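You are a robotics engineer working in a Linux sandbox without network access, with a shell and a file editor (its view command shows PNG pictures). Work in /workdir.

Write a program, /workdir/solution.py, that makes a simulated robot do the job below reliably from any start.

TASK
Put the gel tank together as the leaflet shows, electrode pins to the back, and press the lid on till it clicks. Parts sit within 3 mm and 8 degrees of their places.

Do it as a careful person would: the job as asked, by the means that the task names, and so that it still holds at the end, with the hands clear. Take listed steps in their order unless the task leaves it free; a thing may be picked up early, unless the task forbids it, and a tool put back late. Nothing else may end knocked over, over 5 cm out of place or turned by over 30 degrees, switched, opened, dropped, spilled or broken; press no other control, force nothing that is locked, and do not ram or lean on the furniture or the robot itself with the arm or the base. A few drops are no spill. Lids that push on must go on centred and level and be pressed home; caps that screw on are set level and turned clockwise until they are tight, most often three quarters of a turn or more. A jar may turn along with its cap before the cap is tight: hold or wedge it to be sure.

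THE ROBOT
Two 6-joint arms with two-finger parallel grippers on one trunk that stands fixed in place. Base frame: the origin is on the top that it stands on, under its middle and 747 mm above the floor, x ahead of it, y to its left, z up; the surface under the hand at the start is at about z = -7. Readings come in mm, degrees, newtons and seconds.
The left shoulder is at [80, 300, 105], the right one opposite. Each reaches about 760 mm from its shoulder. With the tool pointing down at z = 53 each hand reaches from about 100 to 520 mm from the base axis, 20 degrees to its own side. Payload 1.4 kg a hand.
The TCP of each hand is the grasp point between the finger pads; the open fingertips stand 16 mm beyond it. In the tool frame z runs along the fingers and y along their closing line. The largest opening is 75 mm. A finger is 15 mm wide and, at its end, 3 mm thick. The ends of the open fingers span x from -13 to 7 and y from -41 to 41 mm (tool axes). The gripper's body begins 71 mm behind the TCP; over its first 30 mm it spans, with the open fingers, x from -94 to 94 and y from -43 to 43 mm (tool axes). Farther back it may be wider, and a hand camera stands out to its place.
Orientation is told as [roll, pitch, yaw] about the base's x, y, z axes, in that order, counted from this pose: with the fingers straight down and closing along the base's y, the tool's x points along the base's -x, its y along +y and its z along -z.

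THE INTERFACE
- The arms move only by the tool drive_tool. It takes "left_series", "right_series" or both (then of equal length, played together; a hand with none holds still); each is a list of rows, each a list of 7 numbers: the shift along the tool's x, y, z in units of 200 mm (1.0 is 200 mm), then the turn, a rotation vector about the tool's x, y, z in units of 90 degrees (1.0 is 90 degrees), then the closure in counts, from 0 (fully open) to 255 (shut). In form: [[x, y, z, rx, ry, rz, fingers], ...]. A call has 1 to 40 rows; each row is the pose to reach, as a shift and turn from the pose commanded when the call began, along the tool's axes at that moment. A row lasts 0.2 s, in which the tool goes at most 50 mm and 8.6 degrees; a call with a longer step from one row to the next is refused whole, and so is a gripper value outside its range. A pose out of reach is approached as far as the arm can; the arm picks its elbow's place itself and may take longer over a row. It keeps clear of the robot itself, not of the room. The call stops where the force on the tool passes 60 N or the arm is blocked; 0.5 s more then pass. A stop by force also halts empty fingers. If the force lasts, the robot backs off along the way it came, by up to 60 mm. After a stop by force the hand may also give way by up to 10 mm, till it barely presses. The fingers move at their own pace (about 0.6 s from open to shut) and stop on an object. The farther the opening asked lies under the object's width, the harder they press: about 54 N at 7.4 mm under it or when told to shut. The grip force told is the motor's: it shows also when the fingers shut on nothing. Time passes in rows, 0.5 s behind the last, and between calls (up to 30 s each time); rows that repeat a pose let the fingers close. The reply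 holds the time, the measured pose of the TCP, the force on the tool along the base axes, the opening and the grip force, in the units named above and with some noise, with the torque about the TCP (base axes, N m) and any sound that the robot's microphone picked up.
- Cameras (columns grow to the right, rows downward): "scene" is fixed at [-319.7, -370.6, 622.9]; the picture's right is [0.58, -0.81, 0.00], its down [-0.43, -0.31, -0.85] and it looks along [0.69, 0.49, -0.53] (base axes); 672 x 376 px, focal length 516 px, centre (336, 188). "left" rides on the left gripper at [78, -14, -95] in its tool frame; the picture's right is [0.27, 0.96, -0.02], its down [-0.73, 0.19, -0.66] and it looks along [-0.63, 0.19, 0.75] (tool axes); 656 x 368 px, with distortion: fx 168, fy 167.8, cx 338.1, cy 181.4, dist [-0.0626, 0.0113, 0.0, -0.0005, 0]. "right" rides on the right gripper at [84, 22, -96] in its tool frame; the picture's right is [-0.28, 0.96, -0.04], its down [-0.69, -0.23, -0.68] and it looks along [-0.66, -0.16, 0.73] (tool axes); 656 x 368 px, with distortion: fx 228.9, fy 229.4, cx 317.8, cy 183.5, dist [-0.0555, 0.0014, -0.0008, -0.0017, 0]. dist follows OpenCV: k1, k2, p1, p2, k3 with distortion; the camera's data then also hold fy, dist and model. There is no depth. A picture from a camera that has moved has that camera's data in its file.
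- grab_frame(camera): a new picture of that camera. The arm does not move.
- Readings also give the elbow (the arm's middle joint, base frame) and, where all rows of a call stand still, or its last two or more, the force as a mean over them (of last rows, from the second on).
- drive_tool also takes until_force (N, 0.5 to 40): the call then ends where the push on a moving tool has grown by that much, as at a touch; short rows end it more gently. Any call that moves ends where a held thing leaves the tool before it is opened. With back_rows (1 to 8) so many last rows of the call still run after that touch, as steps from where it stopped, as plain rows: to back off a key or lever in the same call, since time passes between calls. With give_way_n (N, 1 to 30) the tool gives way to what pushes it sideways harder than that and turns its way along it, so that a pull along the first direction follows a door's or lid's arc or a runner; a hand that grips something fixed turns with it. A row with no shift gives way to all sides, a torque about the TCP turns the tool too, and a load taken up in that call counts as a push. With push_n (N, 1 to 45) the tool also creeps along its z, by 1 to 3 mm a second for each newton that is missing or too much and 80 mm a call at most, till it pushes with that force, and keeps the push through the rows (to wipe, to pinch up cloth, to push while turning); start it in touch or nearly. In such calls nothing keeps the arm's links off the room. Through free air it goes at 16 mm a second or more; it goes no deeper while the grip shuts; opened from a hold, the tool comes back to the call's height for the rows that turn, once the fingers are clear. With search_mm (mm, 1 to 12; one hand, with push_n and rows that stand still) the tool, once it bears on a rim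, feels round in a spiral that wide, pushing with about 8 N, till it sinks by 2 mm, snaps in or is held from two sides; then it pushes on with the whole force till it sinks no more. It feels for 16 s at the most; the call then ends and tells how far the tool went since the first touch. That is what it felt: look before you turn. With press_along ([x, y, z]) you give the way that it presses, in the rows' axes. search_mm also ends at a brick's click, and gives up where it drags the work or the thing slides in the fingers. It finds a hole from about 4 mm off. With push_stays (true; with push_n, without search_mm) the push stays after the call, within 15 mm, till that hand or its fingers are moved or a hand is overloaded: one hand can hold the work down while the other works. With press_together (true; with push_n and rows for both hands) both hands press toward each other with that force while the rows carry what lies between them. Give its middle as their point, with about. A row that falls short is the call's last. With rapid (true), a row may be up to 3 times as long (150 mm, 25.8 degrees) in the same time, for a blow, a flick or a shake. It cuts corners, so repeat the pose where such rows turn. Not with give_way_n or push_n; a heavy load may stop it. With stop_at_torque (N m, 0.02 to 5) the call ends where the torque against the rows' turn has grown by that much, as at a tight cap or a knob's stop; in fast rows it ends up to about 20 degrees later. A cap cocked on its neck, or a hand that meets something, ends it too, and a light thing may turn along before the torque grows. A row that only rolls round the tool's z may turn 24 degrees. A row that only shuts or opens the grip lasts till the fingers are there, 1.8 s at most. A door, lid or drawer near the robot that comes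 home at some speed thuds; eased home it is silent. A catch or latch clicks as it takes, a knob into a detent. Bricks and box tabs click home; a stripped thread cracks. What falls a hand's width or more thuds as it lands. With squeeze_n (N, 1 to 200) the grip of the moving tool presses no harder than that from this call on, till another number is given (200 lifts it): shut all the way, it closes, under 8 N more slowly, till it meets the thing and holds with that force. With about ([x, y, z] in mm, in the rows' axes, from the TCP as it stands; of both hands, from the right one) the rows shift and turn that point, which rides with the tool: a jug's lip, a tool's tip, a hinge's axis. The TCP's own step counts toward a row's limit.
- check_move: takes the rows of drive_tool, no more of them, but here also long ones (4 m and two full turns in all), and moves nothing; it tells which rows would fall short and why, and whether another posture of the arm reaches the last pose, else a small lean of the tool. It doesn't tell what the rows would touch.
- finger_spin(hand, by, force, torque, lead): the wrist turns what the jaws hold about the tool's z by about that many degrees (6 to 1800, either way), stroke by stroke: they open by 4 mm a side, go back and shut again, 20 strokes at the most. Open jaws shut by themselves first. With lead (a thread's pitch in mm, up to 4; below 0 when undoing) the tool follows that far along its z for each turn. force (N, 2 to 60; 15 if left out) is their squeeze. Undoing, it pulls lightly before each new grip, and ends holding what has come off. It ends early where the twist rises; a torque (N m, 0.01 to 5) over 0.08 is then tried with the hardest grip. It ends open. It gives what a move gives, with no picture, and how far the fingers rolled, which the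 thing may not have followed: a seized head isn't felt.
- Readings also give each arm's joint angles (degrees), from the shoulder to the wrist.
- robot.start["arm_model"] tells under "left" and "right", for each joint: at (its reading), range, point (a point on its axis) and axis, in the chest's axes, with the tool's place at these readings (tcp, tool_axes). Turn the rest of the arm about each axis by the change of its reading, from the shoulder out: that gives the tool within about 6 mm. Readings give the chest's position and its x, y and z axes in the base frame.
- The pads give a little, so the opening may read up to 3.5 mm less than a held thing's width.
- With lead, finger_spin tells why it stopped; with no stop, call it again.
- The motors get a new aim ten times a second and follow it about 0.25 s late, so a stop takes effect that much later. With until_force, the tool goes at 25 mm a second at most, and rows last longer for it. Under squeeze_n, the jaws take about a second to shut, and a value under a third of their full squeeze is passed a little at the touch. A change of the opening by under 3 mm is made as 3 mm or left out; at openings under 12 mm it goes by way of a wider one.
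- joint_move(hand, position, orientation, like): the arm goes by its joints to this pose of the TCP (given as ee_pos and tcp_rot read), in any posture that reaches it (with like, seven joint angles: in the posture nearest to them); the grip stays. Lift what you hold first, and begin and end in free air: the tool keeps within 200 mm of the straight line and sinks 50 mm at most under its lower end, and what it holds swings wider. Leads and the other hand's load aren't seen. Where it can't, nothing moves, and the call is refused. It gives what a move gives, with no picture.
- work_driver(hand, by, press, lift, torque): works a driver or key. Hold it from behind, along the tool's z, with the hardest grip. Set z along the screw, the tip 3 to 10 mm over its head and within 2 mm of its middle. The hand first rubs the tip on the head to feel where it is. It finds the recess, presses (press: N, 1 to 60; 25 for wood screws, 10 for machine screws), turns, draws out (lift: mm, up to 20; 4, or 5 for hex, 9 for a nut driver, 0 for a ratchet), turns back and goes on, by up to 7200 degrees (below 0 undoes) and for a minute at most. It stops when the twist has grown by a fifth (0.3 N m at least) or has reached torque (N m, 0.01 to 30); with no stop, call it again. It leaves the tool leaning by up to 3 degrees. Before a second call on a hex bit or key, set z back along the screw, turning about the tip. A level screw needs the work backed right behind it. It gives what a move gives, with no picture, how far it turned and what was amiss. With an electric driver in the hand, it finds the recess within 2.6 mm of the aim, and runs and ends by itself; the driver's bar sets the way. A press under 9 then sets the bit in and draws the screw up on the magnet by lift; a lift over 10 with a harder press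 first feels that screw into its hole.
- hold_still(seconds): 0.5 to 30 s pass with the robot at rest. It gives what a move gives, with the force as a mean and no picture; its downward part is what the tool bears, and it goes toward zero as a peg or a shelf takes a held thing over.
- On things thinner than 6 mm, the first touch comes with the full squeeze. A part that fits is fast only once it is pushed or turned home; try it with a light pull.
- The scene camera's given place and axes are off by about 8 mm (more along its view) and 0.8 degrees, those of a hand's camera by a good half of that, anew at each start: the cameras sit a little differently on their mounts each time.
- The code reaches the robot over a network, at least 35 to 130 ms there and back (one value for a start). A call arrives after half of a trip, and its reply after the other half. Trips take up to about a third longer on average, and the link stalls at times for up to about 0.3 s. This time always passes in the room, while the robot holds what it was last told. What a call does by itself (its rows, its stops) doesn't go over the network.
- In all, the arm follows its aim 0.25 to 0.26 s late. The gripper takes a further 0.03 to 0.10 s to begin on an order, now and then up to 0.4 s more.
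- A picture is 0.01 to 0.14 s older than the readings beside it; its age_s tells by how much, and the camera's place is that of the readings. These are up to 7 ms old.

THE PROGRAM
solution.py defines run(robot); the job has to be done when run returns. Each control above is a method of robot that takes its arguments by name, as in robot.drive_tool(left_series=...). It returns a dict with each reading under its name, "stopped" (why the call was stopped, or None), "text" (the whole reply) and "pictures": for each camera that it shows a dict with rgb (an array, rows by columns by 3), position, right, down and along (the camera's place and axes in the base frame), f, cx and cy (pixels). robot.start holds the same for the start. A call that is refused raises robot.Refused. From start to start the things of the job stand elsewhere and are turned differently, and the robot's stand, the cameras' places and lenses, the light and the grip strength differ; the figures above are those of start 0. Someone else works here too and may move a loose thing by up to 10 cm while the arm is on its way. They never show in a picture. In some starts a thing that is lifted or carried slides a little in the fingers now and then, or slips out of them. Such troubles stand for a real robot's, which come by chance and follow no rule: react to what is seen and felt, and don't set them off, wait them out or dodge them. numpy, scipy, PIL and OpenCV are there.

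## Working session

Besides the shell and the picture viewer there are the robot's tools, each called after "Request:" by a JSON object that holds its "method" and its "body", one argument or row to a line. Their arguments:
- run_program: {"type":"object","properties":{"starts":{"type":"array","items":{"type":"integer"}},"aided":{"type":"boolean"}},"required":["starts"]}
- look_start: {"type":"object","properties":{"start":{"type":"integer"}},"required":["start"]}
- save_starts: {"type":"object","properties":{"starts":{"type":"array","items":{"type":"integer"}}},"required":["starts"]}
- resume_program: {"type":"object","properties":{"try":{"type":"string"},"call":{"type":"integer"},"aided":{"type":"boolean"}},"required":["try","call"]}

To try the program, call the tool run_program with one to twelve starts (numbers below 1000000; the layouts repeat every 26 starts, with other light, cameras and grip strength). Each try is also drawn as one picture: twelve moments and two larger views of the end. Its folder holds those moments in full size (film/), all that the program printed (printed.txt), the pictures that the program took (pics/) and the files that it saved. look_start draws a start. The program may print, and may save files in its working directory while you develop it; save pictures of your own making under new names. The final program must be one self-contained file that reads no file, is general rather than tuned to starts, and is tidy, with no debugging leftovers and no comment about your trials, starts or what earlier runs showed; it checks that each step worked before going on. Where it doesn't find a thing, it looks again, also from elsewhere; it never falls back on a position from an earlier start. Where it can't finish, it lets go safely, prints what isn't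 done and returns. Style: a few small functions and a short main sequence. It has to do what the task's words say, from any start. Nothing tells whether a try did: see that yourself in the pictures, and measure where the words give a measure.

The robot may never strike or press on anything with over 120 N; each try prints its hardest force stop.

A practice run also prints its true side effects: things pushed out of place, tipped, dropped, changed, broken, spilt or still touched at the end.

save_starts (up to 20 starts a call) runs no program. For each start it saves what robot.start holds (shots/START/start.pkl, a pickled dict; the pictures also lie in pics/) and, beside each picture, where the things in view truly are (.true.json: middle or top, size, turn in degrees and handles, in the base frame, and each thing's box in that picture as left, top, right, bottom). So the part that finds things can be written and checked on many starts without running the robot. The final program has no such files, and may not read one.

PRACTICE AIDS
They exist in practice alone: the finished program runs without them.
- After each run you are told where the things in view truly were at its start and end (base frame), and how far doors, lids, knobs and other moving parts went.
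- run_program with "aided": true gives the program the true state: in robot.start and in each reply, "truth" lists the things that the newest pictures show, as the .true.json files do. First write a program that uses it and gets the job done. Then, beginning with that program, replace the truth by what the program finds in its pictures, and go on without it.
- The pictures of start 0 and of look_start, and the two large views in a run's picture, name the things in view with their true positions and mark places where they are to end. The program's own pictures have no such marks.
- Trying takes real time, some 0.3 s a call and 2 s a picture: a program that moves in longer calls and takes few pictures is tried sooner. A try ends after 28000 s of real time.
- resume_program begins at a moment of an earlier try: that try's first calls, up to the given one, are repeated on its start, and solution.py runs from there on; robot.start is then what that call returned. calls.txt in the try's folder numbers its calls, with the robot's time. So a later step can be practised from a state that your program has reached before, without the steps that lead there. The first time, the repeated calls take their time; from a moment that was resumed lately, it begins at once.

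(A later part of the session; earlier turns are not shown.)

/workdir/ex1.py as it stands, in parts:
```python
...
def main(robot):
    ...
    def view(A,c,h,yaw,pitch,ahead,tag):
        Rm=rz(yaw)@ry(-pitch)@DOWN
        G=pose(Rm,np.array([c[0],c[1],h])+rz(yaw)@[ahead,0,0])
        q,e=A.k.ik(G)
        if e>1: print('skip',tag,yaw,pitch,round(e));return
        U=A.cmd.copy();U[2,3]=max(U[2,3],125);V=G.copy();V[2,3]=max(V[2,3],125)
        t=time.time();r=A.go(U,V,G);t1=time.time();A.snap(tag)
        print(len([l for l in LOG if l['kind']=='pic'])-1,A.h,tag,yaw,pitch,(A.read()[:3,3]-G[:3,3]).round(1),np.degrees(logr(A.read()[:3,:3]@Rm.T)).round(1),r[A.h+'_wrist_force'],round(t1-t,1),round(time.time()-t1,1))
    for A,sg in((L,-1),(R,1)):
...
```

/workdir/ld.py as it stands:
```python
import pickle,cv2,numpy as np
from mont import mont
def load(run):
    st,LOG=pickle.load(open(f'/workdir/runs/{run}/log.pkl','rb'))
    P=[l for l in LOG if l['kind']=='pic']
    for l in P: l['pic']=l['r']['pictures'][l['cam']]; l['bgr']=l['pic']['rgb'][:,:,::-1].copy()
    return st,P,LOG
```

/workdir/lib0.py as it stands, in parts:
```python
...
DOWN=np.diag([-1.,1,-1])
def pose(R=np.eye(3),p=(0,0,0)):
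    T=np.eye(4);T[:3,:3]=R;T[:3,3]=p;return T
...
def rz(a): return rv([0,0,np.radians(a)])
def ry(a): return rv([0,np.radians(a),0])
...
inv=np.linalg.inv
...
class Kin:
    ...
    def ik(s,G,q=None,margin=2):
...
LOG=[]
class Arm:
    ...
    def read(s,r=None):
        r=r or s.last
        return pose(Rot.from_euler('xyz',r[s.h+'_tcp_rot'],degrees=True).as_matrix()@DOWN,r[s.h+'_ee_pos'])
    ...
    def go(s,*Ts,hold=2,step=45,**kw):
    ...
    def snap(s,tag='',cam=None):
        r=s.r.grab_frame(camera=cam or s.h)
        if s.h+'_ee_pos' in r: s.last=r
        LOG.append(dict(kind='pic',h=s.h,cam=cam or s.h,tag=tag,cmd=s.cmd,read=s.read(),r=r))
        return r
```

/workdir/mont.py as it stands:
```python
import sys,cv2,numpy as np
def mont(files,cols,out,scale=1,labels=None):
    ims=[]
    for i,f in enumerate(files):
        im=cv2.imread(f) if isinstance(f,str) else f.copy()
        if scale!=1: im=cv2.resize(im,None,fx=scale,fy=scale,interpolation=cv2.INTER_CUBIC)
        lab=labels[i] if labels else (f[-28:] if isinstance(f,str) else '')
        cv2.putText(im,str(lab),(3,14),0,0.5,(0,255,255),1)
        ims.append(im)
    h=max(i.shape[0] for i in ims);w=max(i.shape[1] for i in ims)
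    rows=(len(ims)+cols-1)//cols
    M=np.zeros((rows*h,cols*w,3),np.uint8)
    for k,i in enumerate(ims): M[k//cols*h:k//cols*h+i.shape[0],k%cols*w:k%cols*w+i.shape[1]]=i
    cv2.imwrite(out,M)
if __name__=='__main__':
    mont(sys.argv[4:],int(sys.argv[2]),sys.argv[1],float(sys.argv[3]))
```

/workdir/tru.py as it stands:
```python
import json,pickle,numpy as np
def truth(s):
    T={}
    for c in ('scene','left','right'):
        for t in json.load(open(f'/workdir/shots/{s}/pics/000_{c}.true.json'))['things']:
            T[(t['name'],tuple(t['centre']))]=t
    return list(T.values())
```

View /workdir/v/a.png

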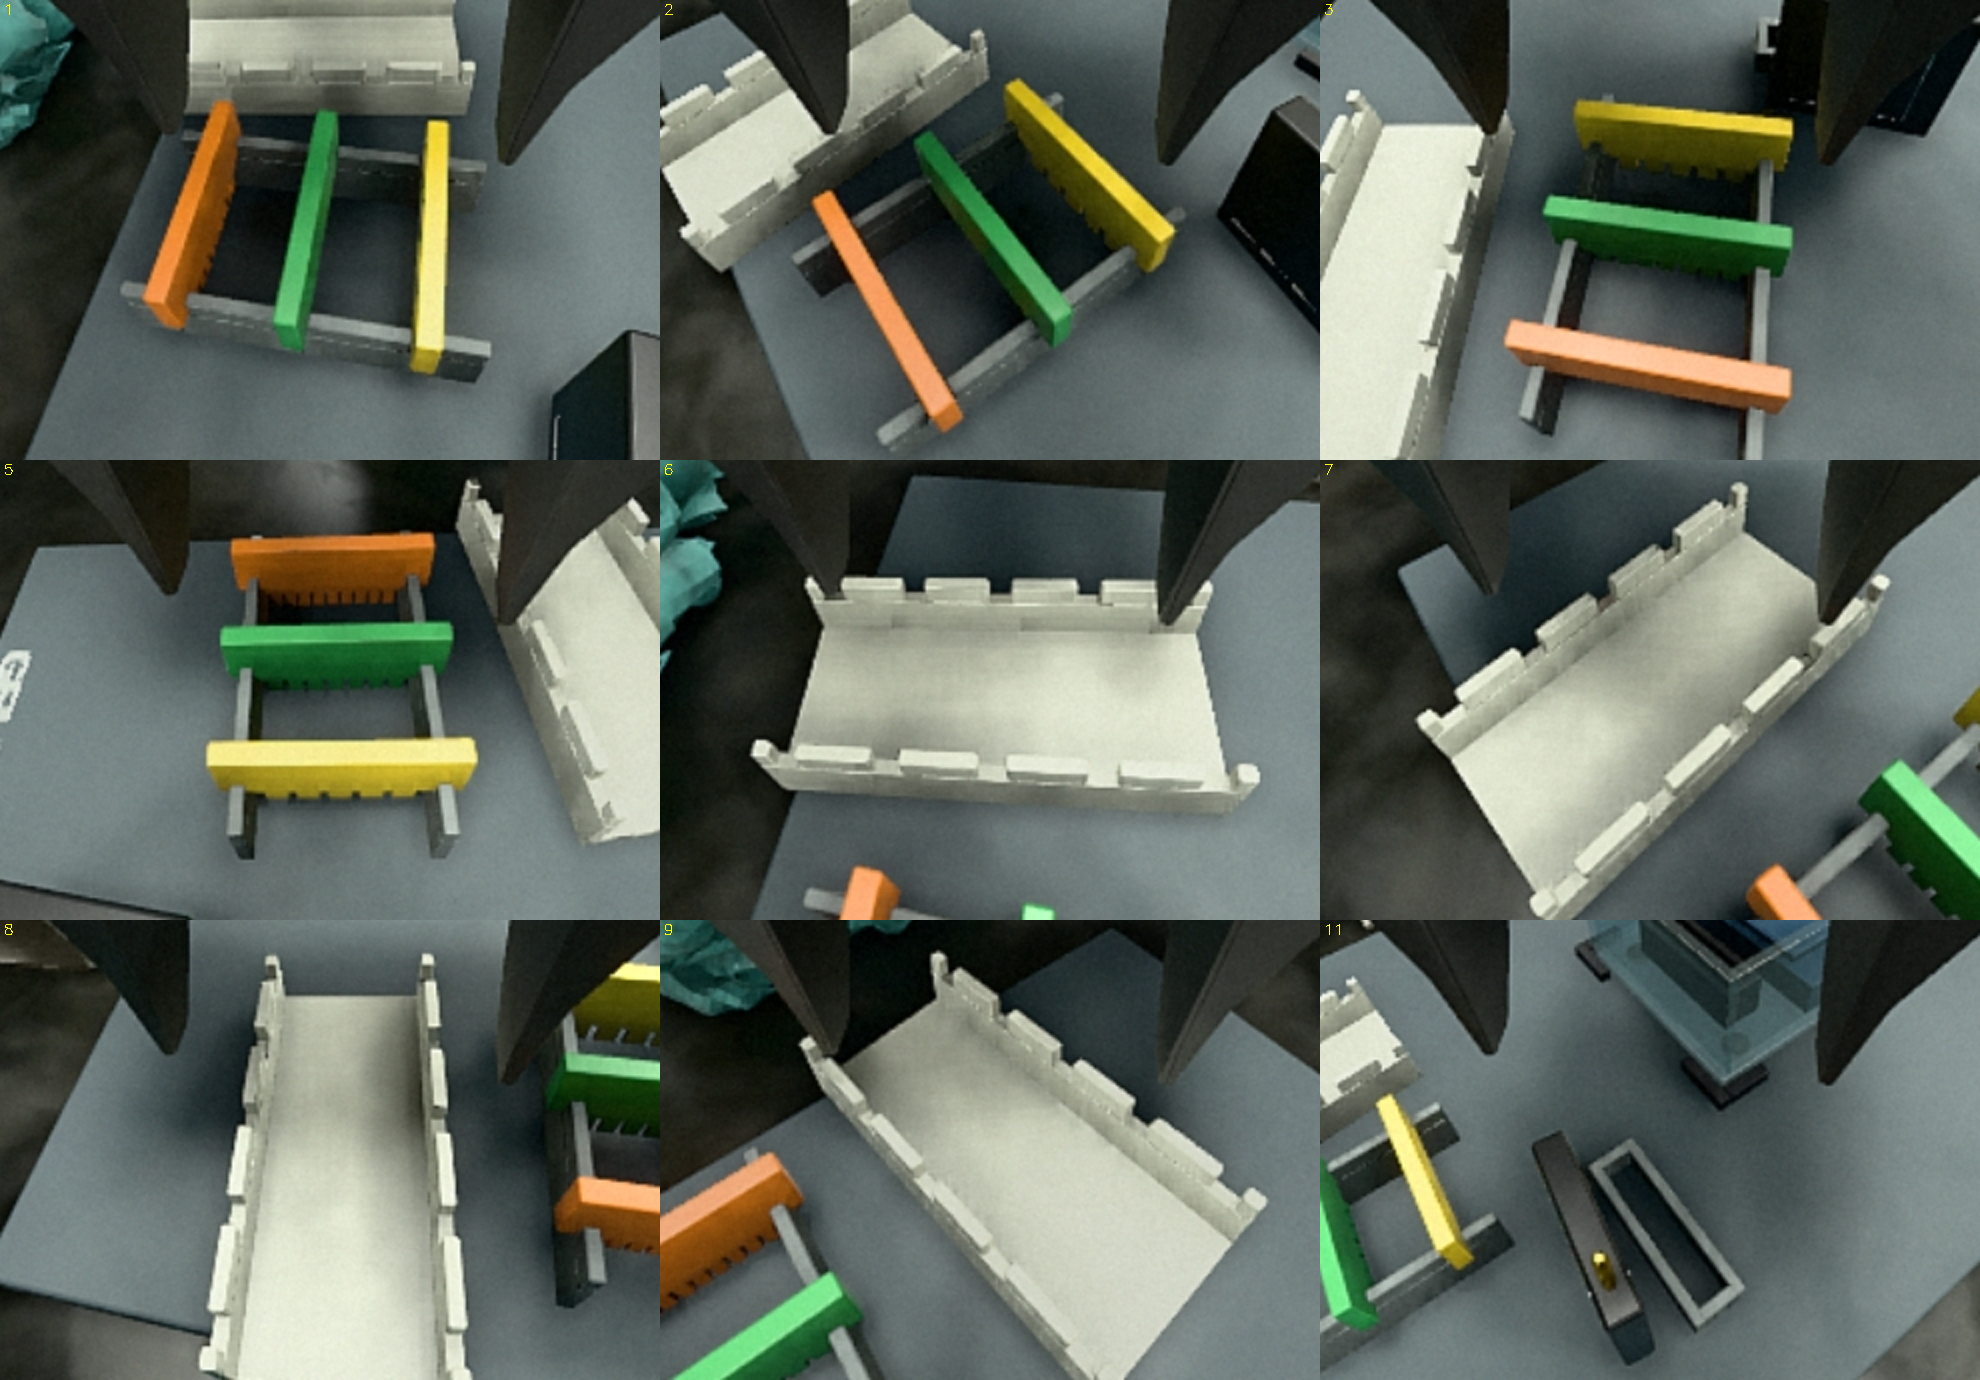

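View /workdir/v/b.png

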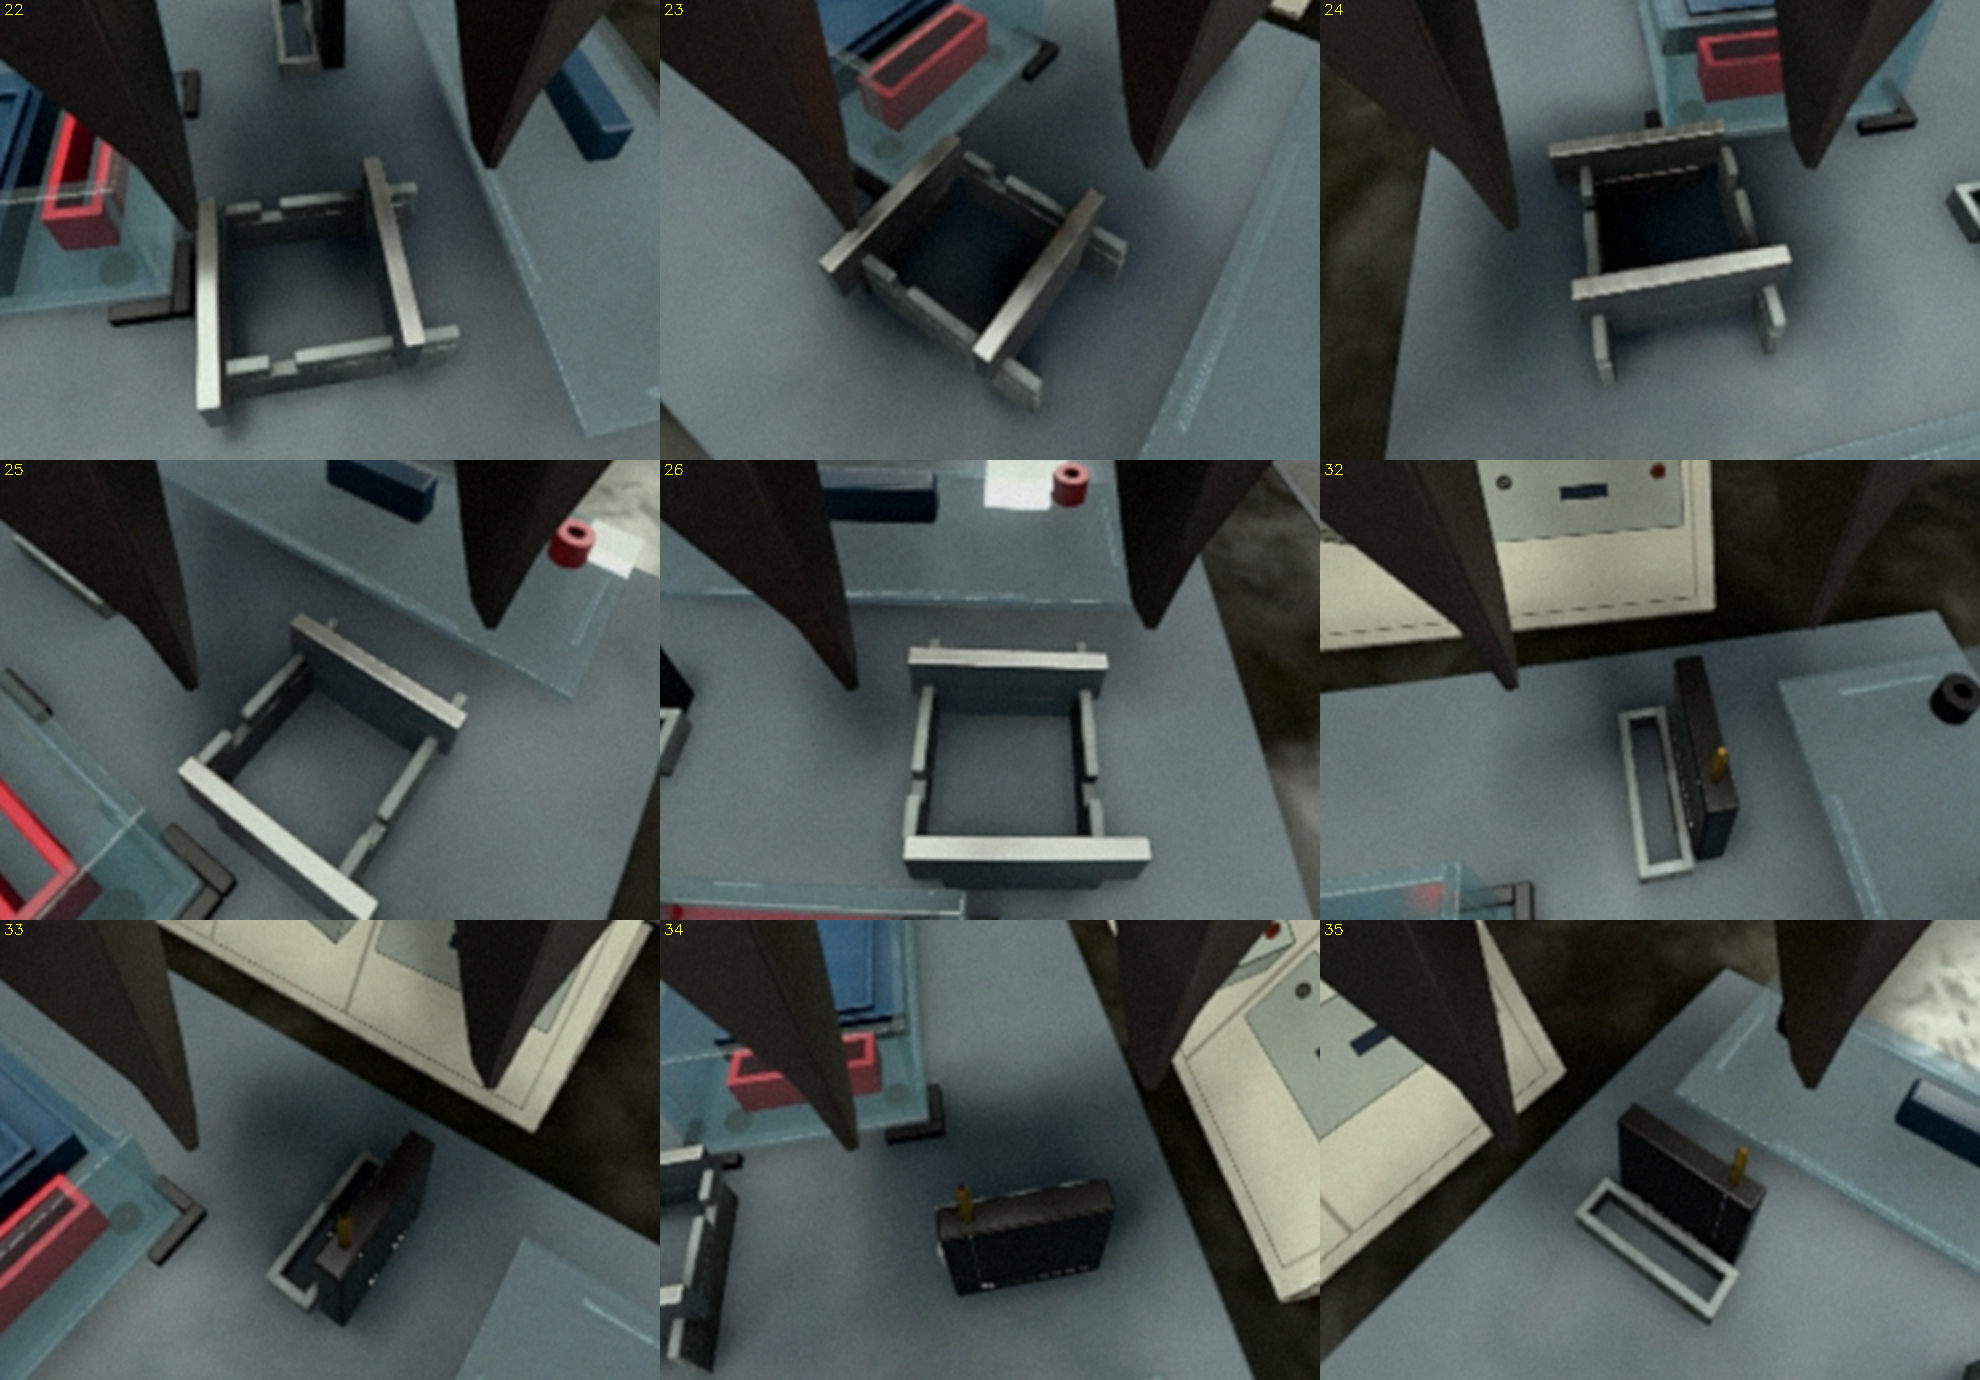

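```bash
cd /workdir
python3 - <<'E'
from tru import *
from collections import defaultdict
D=defaultdict(list)
for s in range(26):
    T=truth(s)
    tank=[t for t in T if t['name']=='gel tank'][0]
    b=[t for t in T if 'board' in t['name']][0]
    sc=b['size'][0]/657
    for t in T:
        if 'size' in t: D[t['name']].append(np.r_[np.array(t['size'])/sc,(t['foot_top_z'][0]-tank['foot_top_z'][0])/sc,(t['foot_top_z'][1]-tank['foot_top_z'][0])/sc,sc])
for n,v in D.items():
    v=np.array(v);print(n,(v[:,:3]-.5/v[:,5:]).max(0).round(2),(v[:,:3]+.5/v[:,5:]).min(0).round(2),np.median(v[:,3:5],0).round(1),np.mean(v[:,3:5],0).round(1))
from ld import *
st,P,L=load('004_start8')
ims=[P[i]['bgr'][0:230,100:560][::-1,::-1].copy() for i in [28,29,30,16,11,15]]
mont(ims,2,'v/b.png',2)
E
```

```text
black electrode [10.52 54.09 73.39] [10.63 54.1  73.49] [ 0.  73.4] [ 0.  73.4]
red electrode [10.52 54.09 73.39] [10.63 54.1  73.49] [ 0.  73.4] [ 0.  73.5]
gel casting tray [115.91  54.09  25.08] [115.97  54.1   25.19] [ 0.  25.4] [-0.9 25.7]
casting gate [ 5.75 61.81 32.56] [ 6.28 61.81 32.55] [ 4.  36.7] [ 3.7 36.4]
yellow gel comb [ 5.75 61.81 31.41] [ 6.28 61.81 31.4 ] [ 5.2 36.7] [ 5.4 36.8]
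green gel comb [ 5.75 61.81 31.41] [ 6.28 61.81 31.4 ] [ 5.2 36.7] [ 5.4 36.8]
orange gel comb [ 5.75 61.81 31.41] [ 6.28 61.81 31.4 ] [ 5.2 36.7] [ 5.4 36.8]
gel tank lid [231.85 101.5   31.82] [231.85 101.56  31.89] [ 0.  32.3] [-3.3 33.7]
gel tank [231.85 101.5   65.7 ] [231.85 101.56  65.7 ] [ 0.  65.8] [ 0.  65.9]
gel tank kit board [656.52 299.51  32.8 ] [657.48 299.59  32.85] [-7.8 25.3] [-7.7 25.3]
gel tank leaflet [438.87 201.39 276.71] [406.28 186.96 256.52] [ -7.8 255.5] [ -7.7 256.4]
```

View /workdir/v/b.png

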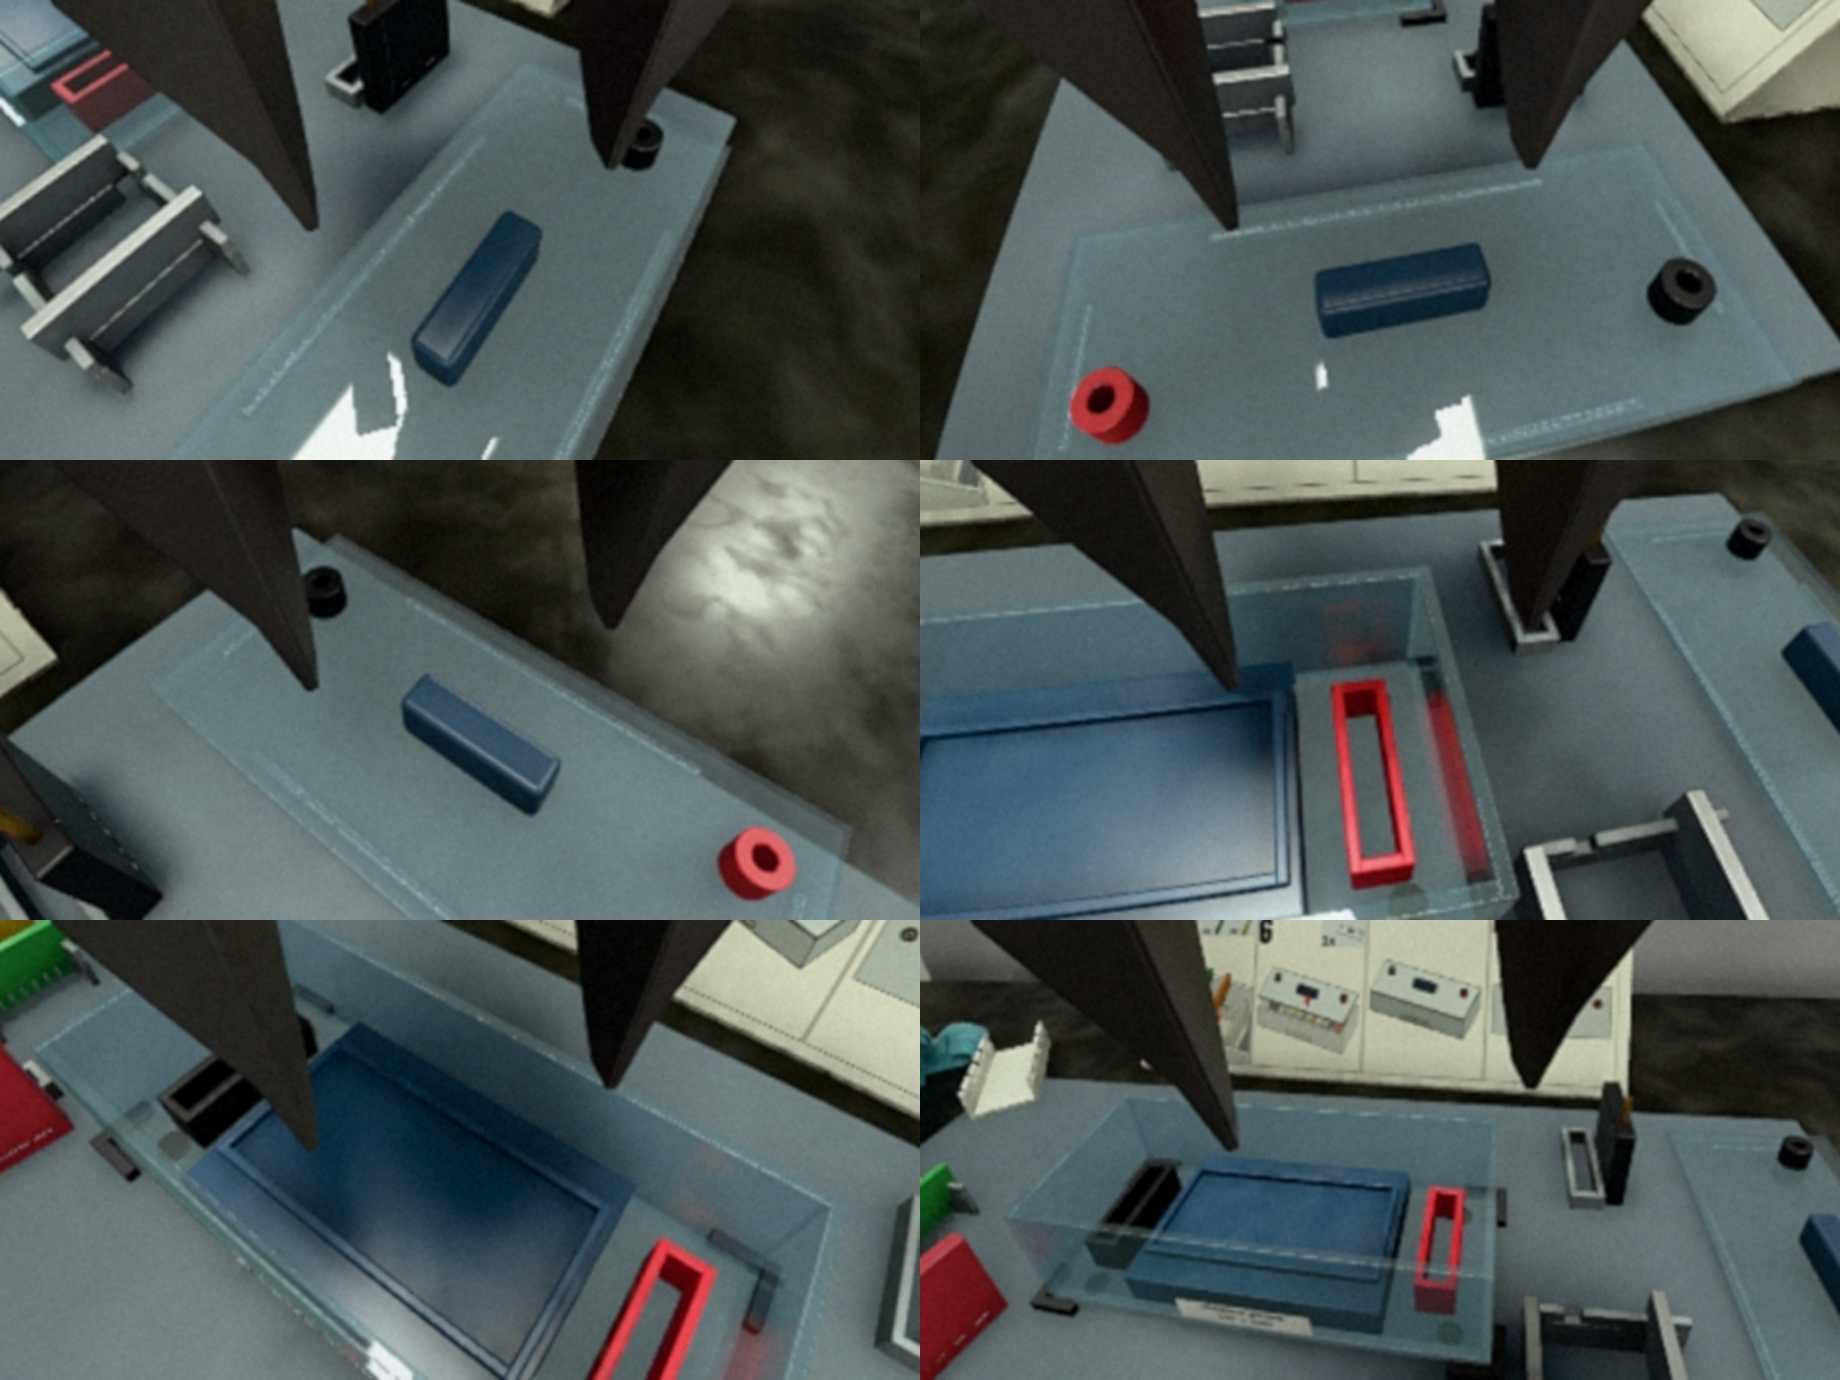

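```bash
cd /workdir
cat > vis0.py <<'E'
import numpy as np,cv2,itertools
from lib0 import pose,rv,rz,rx,ry,logr,inv,Rot,DOWN,Kin,J
def tf(T,P): return P@T[:3,:3].T+T[:3,3]
def B(hx,hy,z0,z1,x=0,y=0): return [[x-hx,y-hy,z0,x+hx,y+hy,z1]]
def ring(hx,hy,t,z0,z1,x=0,y=0):
    return sum((B(t/2,hy+t,z0,z1,x+s*(hx+t/2),y)+B(hx,t/2,z0,z1,x,y+s*(hy+t/2)) for s in(-1,1)),[])
def walls(hl,yi,yo,zn,zt,notches,w,x=0,y=0):
    e=[-hl]+[n+s*w/2 for n in notches for s in(-1,1)]+[hl];o=[]
    for a,b in((yi,yo),(-yo,-yi)):
        o+=[[x-hl,y+a,0,x+hl,y+b,zn]]+[[x+e[i],y+a,zn,x+e[i+1],y+b,zt] for i in range(0,len(e),2)]
    return o
PAR=dict(hx=175,hy=85,hix=6.5,hiy=29,ht=3,hz=12, gx=175,gy=-60,gl=33,gn=18,cx=-270,cy=-30,cl=48,cn=33,ryi=24,ryo=28,rzn=20,rw=7.2,
 bx=121.5,by=54,bt=4,bz=6,blx=20,bly=20,
 sx=92,six=6.5,siy=29,st=3,sz=24,fz=4,px=70,py=49,pz=24,rix=61,riy=29,rt=3,rz=27,wt=3.5,
 tyi=24,tzn=20,tf=4,tn1=26,tn2=52,tw=7.2, ez=60,epy=20,epr=2, gb=18,gw=23,cb=18,cw=21,pt=3,
 lhx=25,lhy=7,lz0=5,lz1=9,lsx=92,lsy=20,lsr=8,lsz=21,lsi=3.5)
def models(p):
    p=type('p',(),p);M={}
    br=[]
    for a in(-1,1):
        for b in(-1,1):
            br+=B(p.bt/2,p.bly/2,0,p.bz,a*(p.bx+p.bt/2),b*(p.by+p.bt-p.bly/2))+B(p.blx/2,p.bt/2,0,p.bz,a*(p.bx+p.bt-p.blx/2),b*(p.by+p.bt/2))
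    M['board']=dict(g=[B(340,155,-8,0),ring(p.hix,p.hiy,p.ht,0,p.hz,p.hx,p.hy),ring(p.hix,p.hiy,p.ht,0,p.hz,-p.hx,-p.hy),
       walls(p.gl,p.ryi,p.ryo,p.rzn,26,[-p.gn,p.gn],p.rw,p.gx,p.gy),walls(p.cl,p.ryi,p.ryo,p.rzn,26,[-p.cn,0,p.cn],p.rw,p.cx,p.cy),br])
    M['tank']=dict(g=[ring(p.six,p.siy,p.st,p.fz,p.sz,p.sx),ring(p.six,p.siy,p.st,p.fz,p.sz,-p.sx),B(p.px,p.py,p.fz,p.pz)+ring(p.rix,p.riy,p.rt,p.pz,p.rz)],clear=[ring(120-p.wt,52.5-p.wt,p.wt,0,68)])
    M['tray']=dict(g=[B(60,28,0,p.tf)+walls(60,p.tyi,28,p.tzn,26,[-p.tn2,-p.tn1,0,p.tn1,p.tn2],p.tw)])
    M['electrode']=dict(g=[B(5.5,28,0,p.ez)],cyl=[(0,p.epy,p.epr,p.ez,76)])
    M['gate']=dict(g=[B(p.pt,32,33.7-p.gb,33.7)+B(p.pt,p.gw,0,33.7-p.gb)])
    M['comb']=dict(g=[B(p.pt,32,32.5-p.cb,32.5)],hide=B(.75,p.cw,0,32.5-p.cb))
    M['lid']=dict(g=[B(p.lhx,p.lhy,p.lz1,33)],clear=[B(120,52.5,p.lz0,p.lz1)],cyl=[(s*p.lsx,p.lsy,p.lsr,p.lz1,p.lsz) for s in(-1,1)])
    return M
def inside(P,bx): return ((P[:,None]>bx[:,:3])&(P[:,None]<bx[:,3:])).all(2).any(1)
def creases(bx):
    """(box, fractions, axis) of samples on the creases of a union of boxes"""
    bx=np.array(bx,float);I=[];F=[];A=[]
    for i,b in enumerate(bx):
        for ax in range(3):
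            L=b[3+ax]-b[ax];n=max(1,int(round(L/(2.5 if L<200 else 5))));u,v=(ax+1)%3,(ax+2)%3
            for a,c in itertools.product((0,1),(0,1)):
                f=np.zeros((n,3));f[:,ax]=(np.arange(n)+.5)/n+1e-4;f[:,u]=a;f[:,v]=c
                F.append(f);I+=[i]*n;A+=[ax]*n
    F=np.vstack(F);I=np.array(I);A=np.array(A);P=bx[I,:3]*(1-F)+bx[I,3:]*F;E=np.eye(3)*.05
    occ=sum(inside(P+a*E[(A+1)%3]+c*E[(A+2)%3],bx).astype(int) for a in(-1,1) for c in(-1,1))
    k=occ%2==1
    return I[k],F[k],A[k]
class Sampler:
    def __init__(s,m):
        s.c=[creases(g) for g in m['g']+m.get('clear',[])]
        s.clear=np.concatenate([np.full(len(c[0]),i>=len(m['g'])) for i,c in enumerate(s.c)]+[np.zeros(24,bool) for c in m.get('cyl',[])])
    def pts(s,m,eye):
        P=[];D=[]
        for (I,F,A),g in zip(s.c,m['g']+m.get('clear',[])):
            bx=np.array(g,float);P.append(bx[I,:3]*(1-F)+bx[I,3:]*F);D.append(np.eye(3)[A])
        for x,y,r,z0,z1 in m.get('cyl',[]):
            a0=np.arctan2(eye[1]-y,eye[0]-x)
            a=a0+np.r_[np.arange(12)*np.pi/6,[-.9,-.3,.3,.9],[np.pi/2]*4,[-np.pi/2]*4];zz=np.linspace(z0,z1,6)[1:5]
            P.append(np.c_[x+r*np.cos(a),y+r*np.sin(a),np.r_[[z1]*12,[z0]*4,zz,zz]]);d=np.c_[-np.sin(a),np.cos(a),0*a];d[16:]=[0,0,1];D.append(d)
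        return np.vstack(P),np.vstack(D)
def solid(m): return np.array(sum(m['g'],[])+m.get('hide',[]),float)
def blocked(P,eye,bx):
    d=eye-P;d[np.abs(d)<1e-9]=1e-9;e=.03
    a=(bx[None,:,:3]+e-P[:,None])/d[:,None];b=(bx[None,:,3:]-e-P[:,None])/d[:,None]
    lo=np.minimum(a,b).max(2);hi=np.maximum(a,b).min(2)
    return ((lo<hi)&(hi>0)&(lo<1)).any(1)
class View:
    def __init__(s,pic):
        s.pic=pic;s.rgb=pic['rgb'];s.f=np.array([pic['f'],pic.get('fy',pic['f'])]);s.c=np.array([pic['cx'],pic['cy']])-.5;s.dist=np.array(pic.get('dist',np.zeros(5)))
        s.T0=pose(Rot.from_matrix(np.array([pic['right'],pic['down'],pic['along']]).T).as_matrix(),pic['position']);s.T=s.T0.copy()
        im=cv2.GaussianBlur(s.rgb.astype(np.float32),(0,0),.5);s.im=im
        s.gx=cv2.Scharr(im,-1,1,0)/32;s.gy=cv2.Scharr(im,-1,0,1)/32;s.free=np.ones(s.rgb.shape[:2],bool)
    def pix(s,C):
        z=np.maximum(C[...,2],1);x=C[...,0]/z;y=C[...,1]/z;r=np.minimum(x*x+y*y,5);k1,k2,p1,p2,k3=s.dist
        k=1+r*(k1+r*(k2+r*k3))
        return np.stack([x*k+2*p1*x*y+p2*(r+2*x*x),y*k+p1*(r+2*y*y)+2*p2*x*y],-1)*s.f+s.c
    def ok(s,C):
        uv=s.pix(C);H,W=s.free.shape
        k=(C[:,2]>20)&(np.hypot(C[:,0],C[:,1])<2*C[:,2])&(uv[:,0]>3)&(uv[:,0]<W-4)&(uv[:,1]>3)&(uv[:,1]<H-4)
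        k[k]=s.free[uv[k,1].round().astype(int),uv[k,0].round().astype(int)]
        return k
    def line(s,C,D):
        uv=s.pix(C);t=s.pix(C+D*.5)-uv;l=np.linalg.norm(t,axis=-1,keepdims=True)+1e-9;t=t/l
        return uv,np.stack([-t[...,1],t[...,0]],-1),l[...,0]*2
    def find(s,uv,n,R):
        o=np.arange(-R-1,R+1.01,.5);t=np.c_[n[:,1],-n[:,0]];g=0;gt=0
        for a in(-1.5,0,1.5):
            xy=(uv[:,None]+a*t[:,None]+o[None,:,None]*n[:,None]).astype(np.float32)
            gx=cv2.remap(s.gx,xy,None,cv2.INTER_CUBIC);gy=cv2.remap(s.gy,xy,None,cv2.INTER_CUBIC)
            g=g+gx*n[:,0,None,None]+gy*n[:,1,None,None];gt=gt+gx*t[:,0,None,None]+gy*t[:,1,None,None]
        m=np.linalg.norm(g,axis=2)/3;mt=np.linalg.norm(gt,axis=2)/3
        c=m[:,1:-1];pk=(c>=m[:,:-2])&(c>m[:,2:])&(mt[:,1:-1]<.5*c)
        sc=pk*(c*c/(c*c+64))*np.exp(-.5*(o[1:-1]/(R*.6))**2)
        j=sc.argmax(1);i=np.arange(len(j));a,b,c_=m[i,j],m[i,j+1],m[i,j+2]
        off=o[j+1]+.25*(a-c_)/np.minimum(a-2*b+c_,-1e-6)*(sc[i,j]>0)
        return off,(b*b/(b*b+64))*(sc[i,j]>0)
def kind(n): return [k for k in('board','lid','electrode','tray','gate','comb','leaflet','shirt','tank') if k in n][0]
def things(tr):
    tr=tr['things'] if isinstance(tr,dict) else tr
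    sc=[t for t in tr if 'board' in t['name']][0]['size'][0]/680;O=[]
    z0=[t for t in tr if t['name']=='gel tank'][0];z0=(z0['foot_top_z'][0]+z0['foot_top_z'][1]-68*sc+z0['centre'][2]-34*sc)/3
    for t in tr:
        k=kind(t['name'])
        if k in('leaflet','shirt'): continue
        h=dict(board=18,tank=68,lid=33,electrode=76,tray=26,gate=33.7,comb=32.5)[k]
        z=t['centre'][2]-h/2*sc
        if abs(z-z0)<1.2 and t['tilt']==0: z=z0
        O.append(dict(name=t['name'],k=k,T=pose(rz(t['yaw']),[*t['centre'][:2],z]),tilt=t['tilt']))
    return O,sc
def visible(v,O,sc,M,S,only=None):
    out=[];Ci=inv(v.T)
    for i,o in enumerate(O):
        if only is not None and i not in only: continue
        eye=tf(inv(o['T']),v.T[:3,3])/sc
        P,D=S[o['k']].pts(M[o['k']],eye);W=tf(o['T'],P*sc);k=np.flatnonzero(v.ok(tf(Ci,W)))
        for o2 in O:
            if len(k): I=inv(o2['T']);k=k[~blocked(tf(I,W[k])/sc,tf(I,v.T[:3,3])/sc,solid(M[o2['k']])+([0,0,0,0,0,0] if o2 is o else np.array([.5,.5,.5,-.5,-.5,-.5])))]
        if len(k): out.append((i,k,eye,W[k],D[k]@o['T'][:3,:3].T))
    return out
def draw(v,W,z=2,col=(0,255,255),im=None):
    if im is None: im=cv2.resize(v.rgb[:,:,::-1],None,fx=z,fy=z,interpolation=cv2.INTER_CUBIC)
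    for u in (v.pix(tf(inv(v.T),W))+.5)*z-.5: cv2.circle(im,(int(u[0]*8),int(u[1]*8)),6,col,-1,cv2.LINE_AA,3)
    return im
E
python3 - <<'E'
from ld import *
from vis0 import *
from tru import truth
M=models(PAR);S={k:Sampler(m) for k,m in M.items()}
ims=[]
for run,s,I in(('004_start8',8,[11,15,22,3]),('004_start14',14,[2,11,16,20,33])):
    st,P,L=load(run);O,sc=things(truth(s))
    for i in I:
        v=View(P[i]['pic']);V=visible(v,O,sc,M,S)
        ims.append(draw(v,np.vstack([x[3] for x in V]),1))
mont(ims,3,'v/a.png')
E
```

```text
(no output)
```

View /workdir/v/a.png

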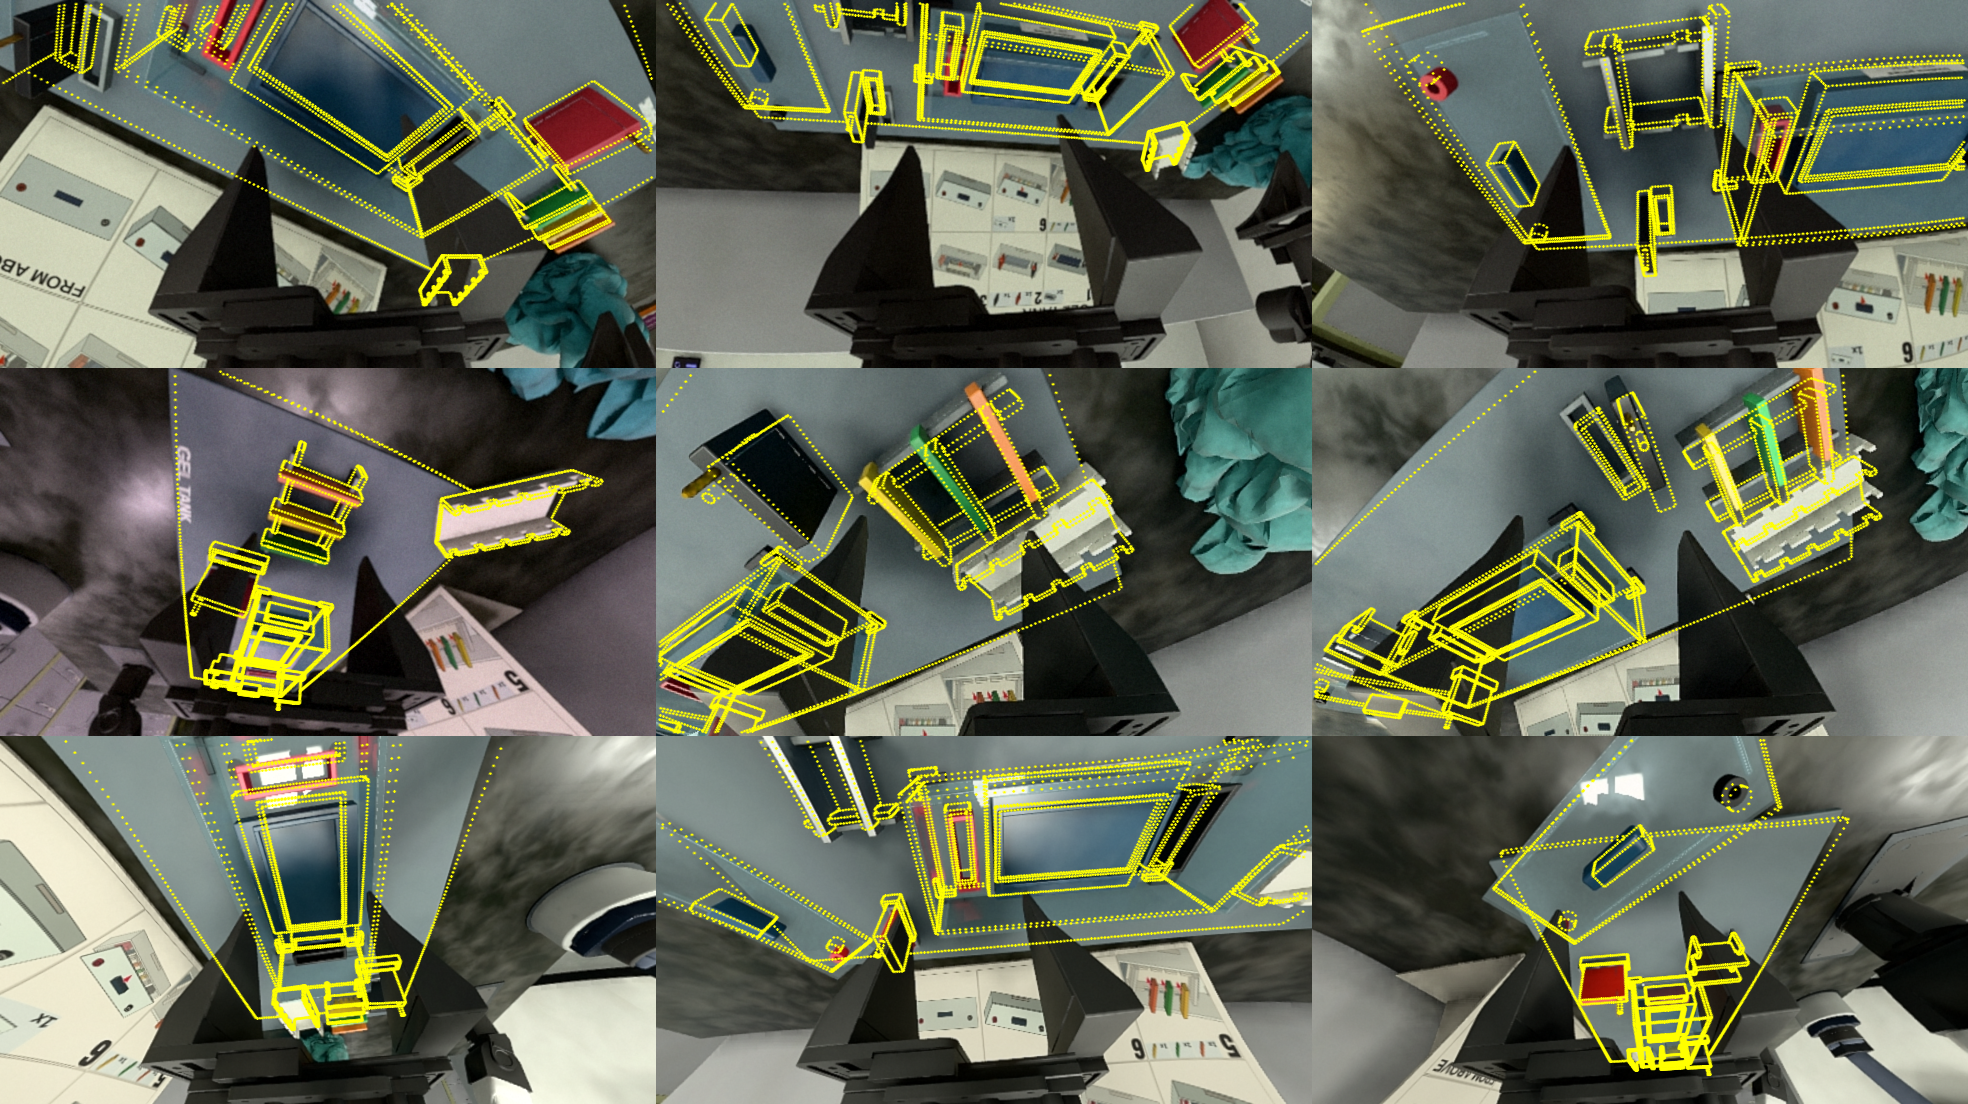

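```bash
cd /workdir; python3 - <<'E'
s=open('ex1.py').read()
a=s.index("    for A,sg in ((L,-1)")
s=s[:a]+'''    rng=np.random.default_rng(1)
    for A,sg in ((L,-1),(R,1)):
        home=A.cmd.copy();A.home=home
        n=0
        while n<34:
            c=[kit(0,0,0),kit(sg*90,0,0),kit(sg*170,sg*82,0),kit(170,-58,0) if sg>0 else kit(-261,-30,0),T['gel tank lid' if sg>0 else 'gel casting tray']['centre']][n//7]
            yaw=rng.uniform(-100,100)+sg*30;pitch=rng.choice([0,0,10,20]);h=rng.uniform(100,135);ahead=rng.uniform(-20,30)-pitch*2
            G=pose(rz(yaw)@ry(-pitch)@DOWN,np.array([c[0],c[1],h])+rz(yaw)@[ahead,0,0])
            if A.k.ik(G,margin=4)[1]>1: continue
            n+=1;view(A,c,h,yaw,pitch,ahead,'rnd')
        view(A,kit(sg*130,130,0),150,0,30,0,'finger')
        for g in (60,120,180,230,255):
            A.g=g;A.go(A.cmd,hold=4);A.snap('finger');print(g,A.last[A.h+'_opening'],A.last[A.h+'_grasp_force'])
        A.g=0
        U=A.cmd.copy();U[2,3]=150
        A.go(U,home)
    for A,Bm,sg in ((L,R,1),(R,L,-1)):
        A.go(pose(rz(-sg*70)@ry(-35)@DOWN,[290,sg*70,150]))
        for yaw in (0,45,90,135,-45):
            Bm.go(pose(rz(sg*yaw)@DOWN,[330,-sg*90,110]));A.snap('other')
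        A.go(A.home);Bm.go(Bm.home)
'''
s=s.replace("        print(len([l","        0 and print(len([l")
open('ex2.py','w').write(s)
E
cat lib0.py ex2.py > solution.py
```

```text
Traceback (most recent call last):
  File "<stdin>", line 2, in <module>
ValueError: substring not found
cat: ex2.py: No such file or directory
```

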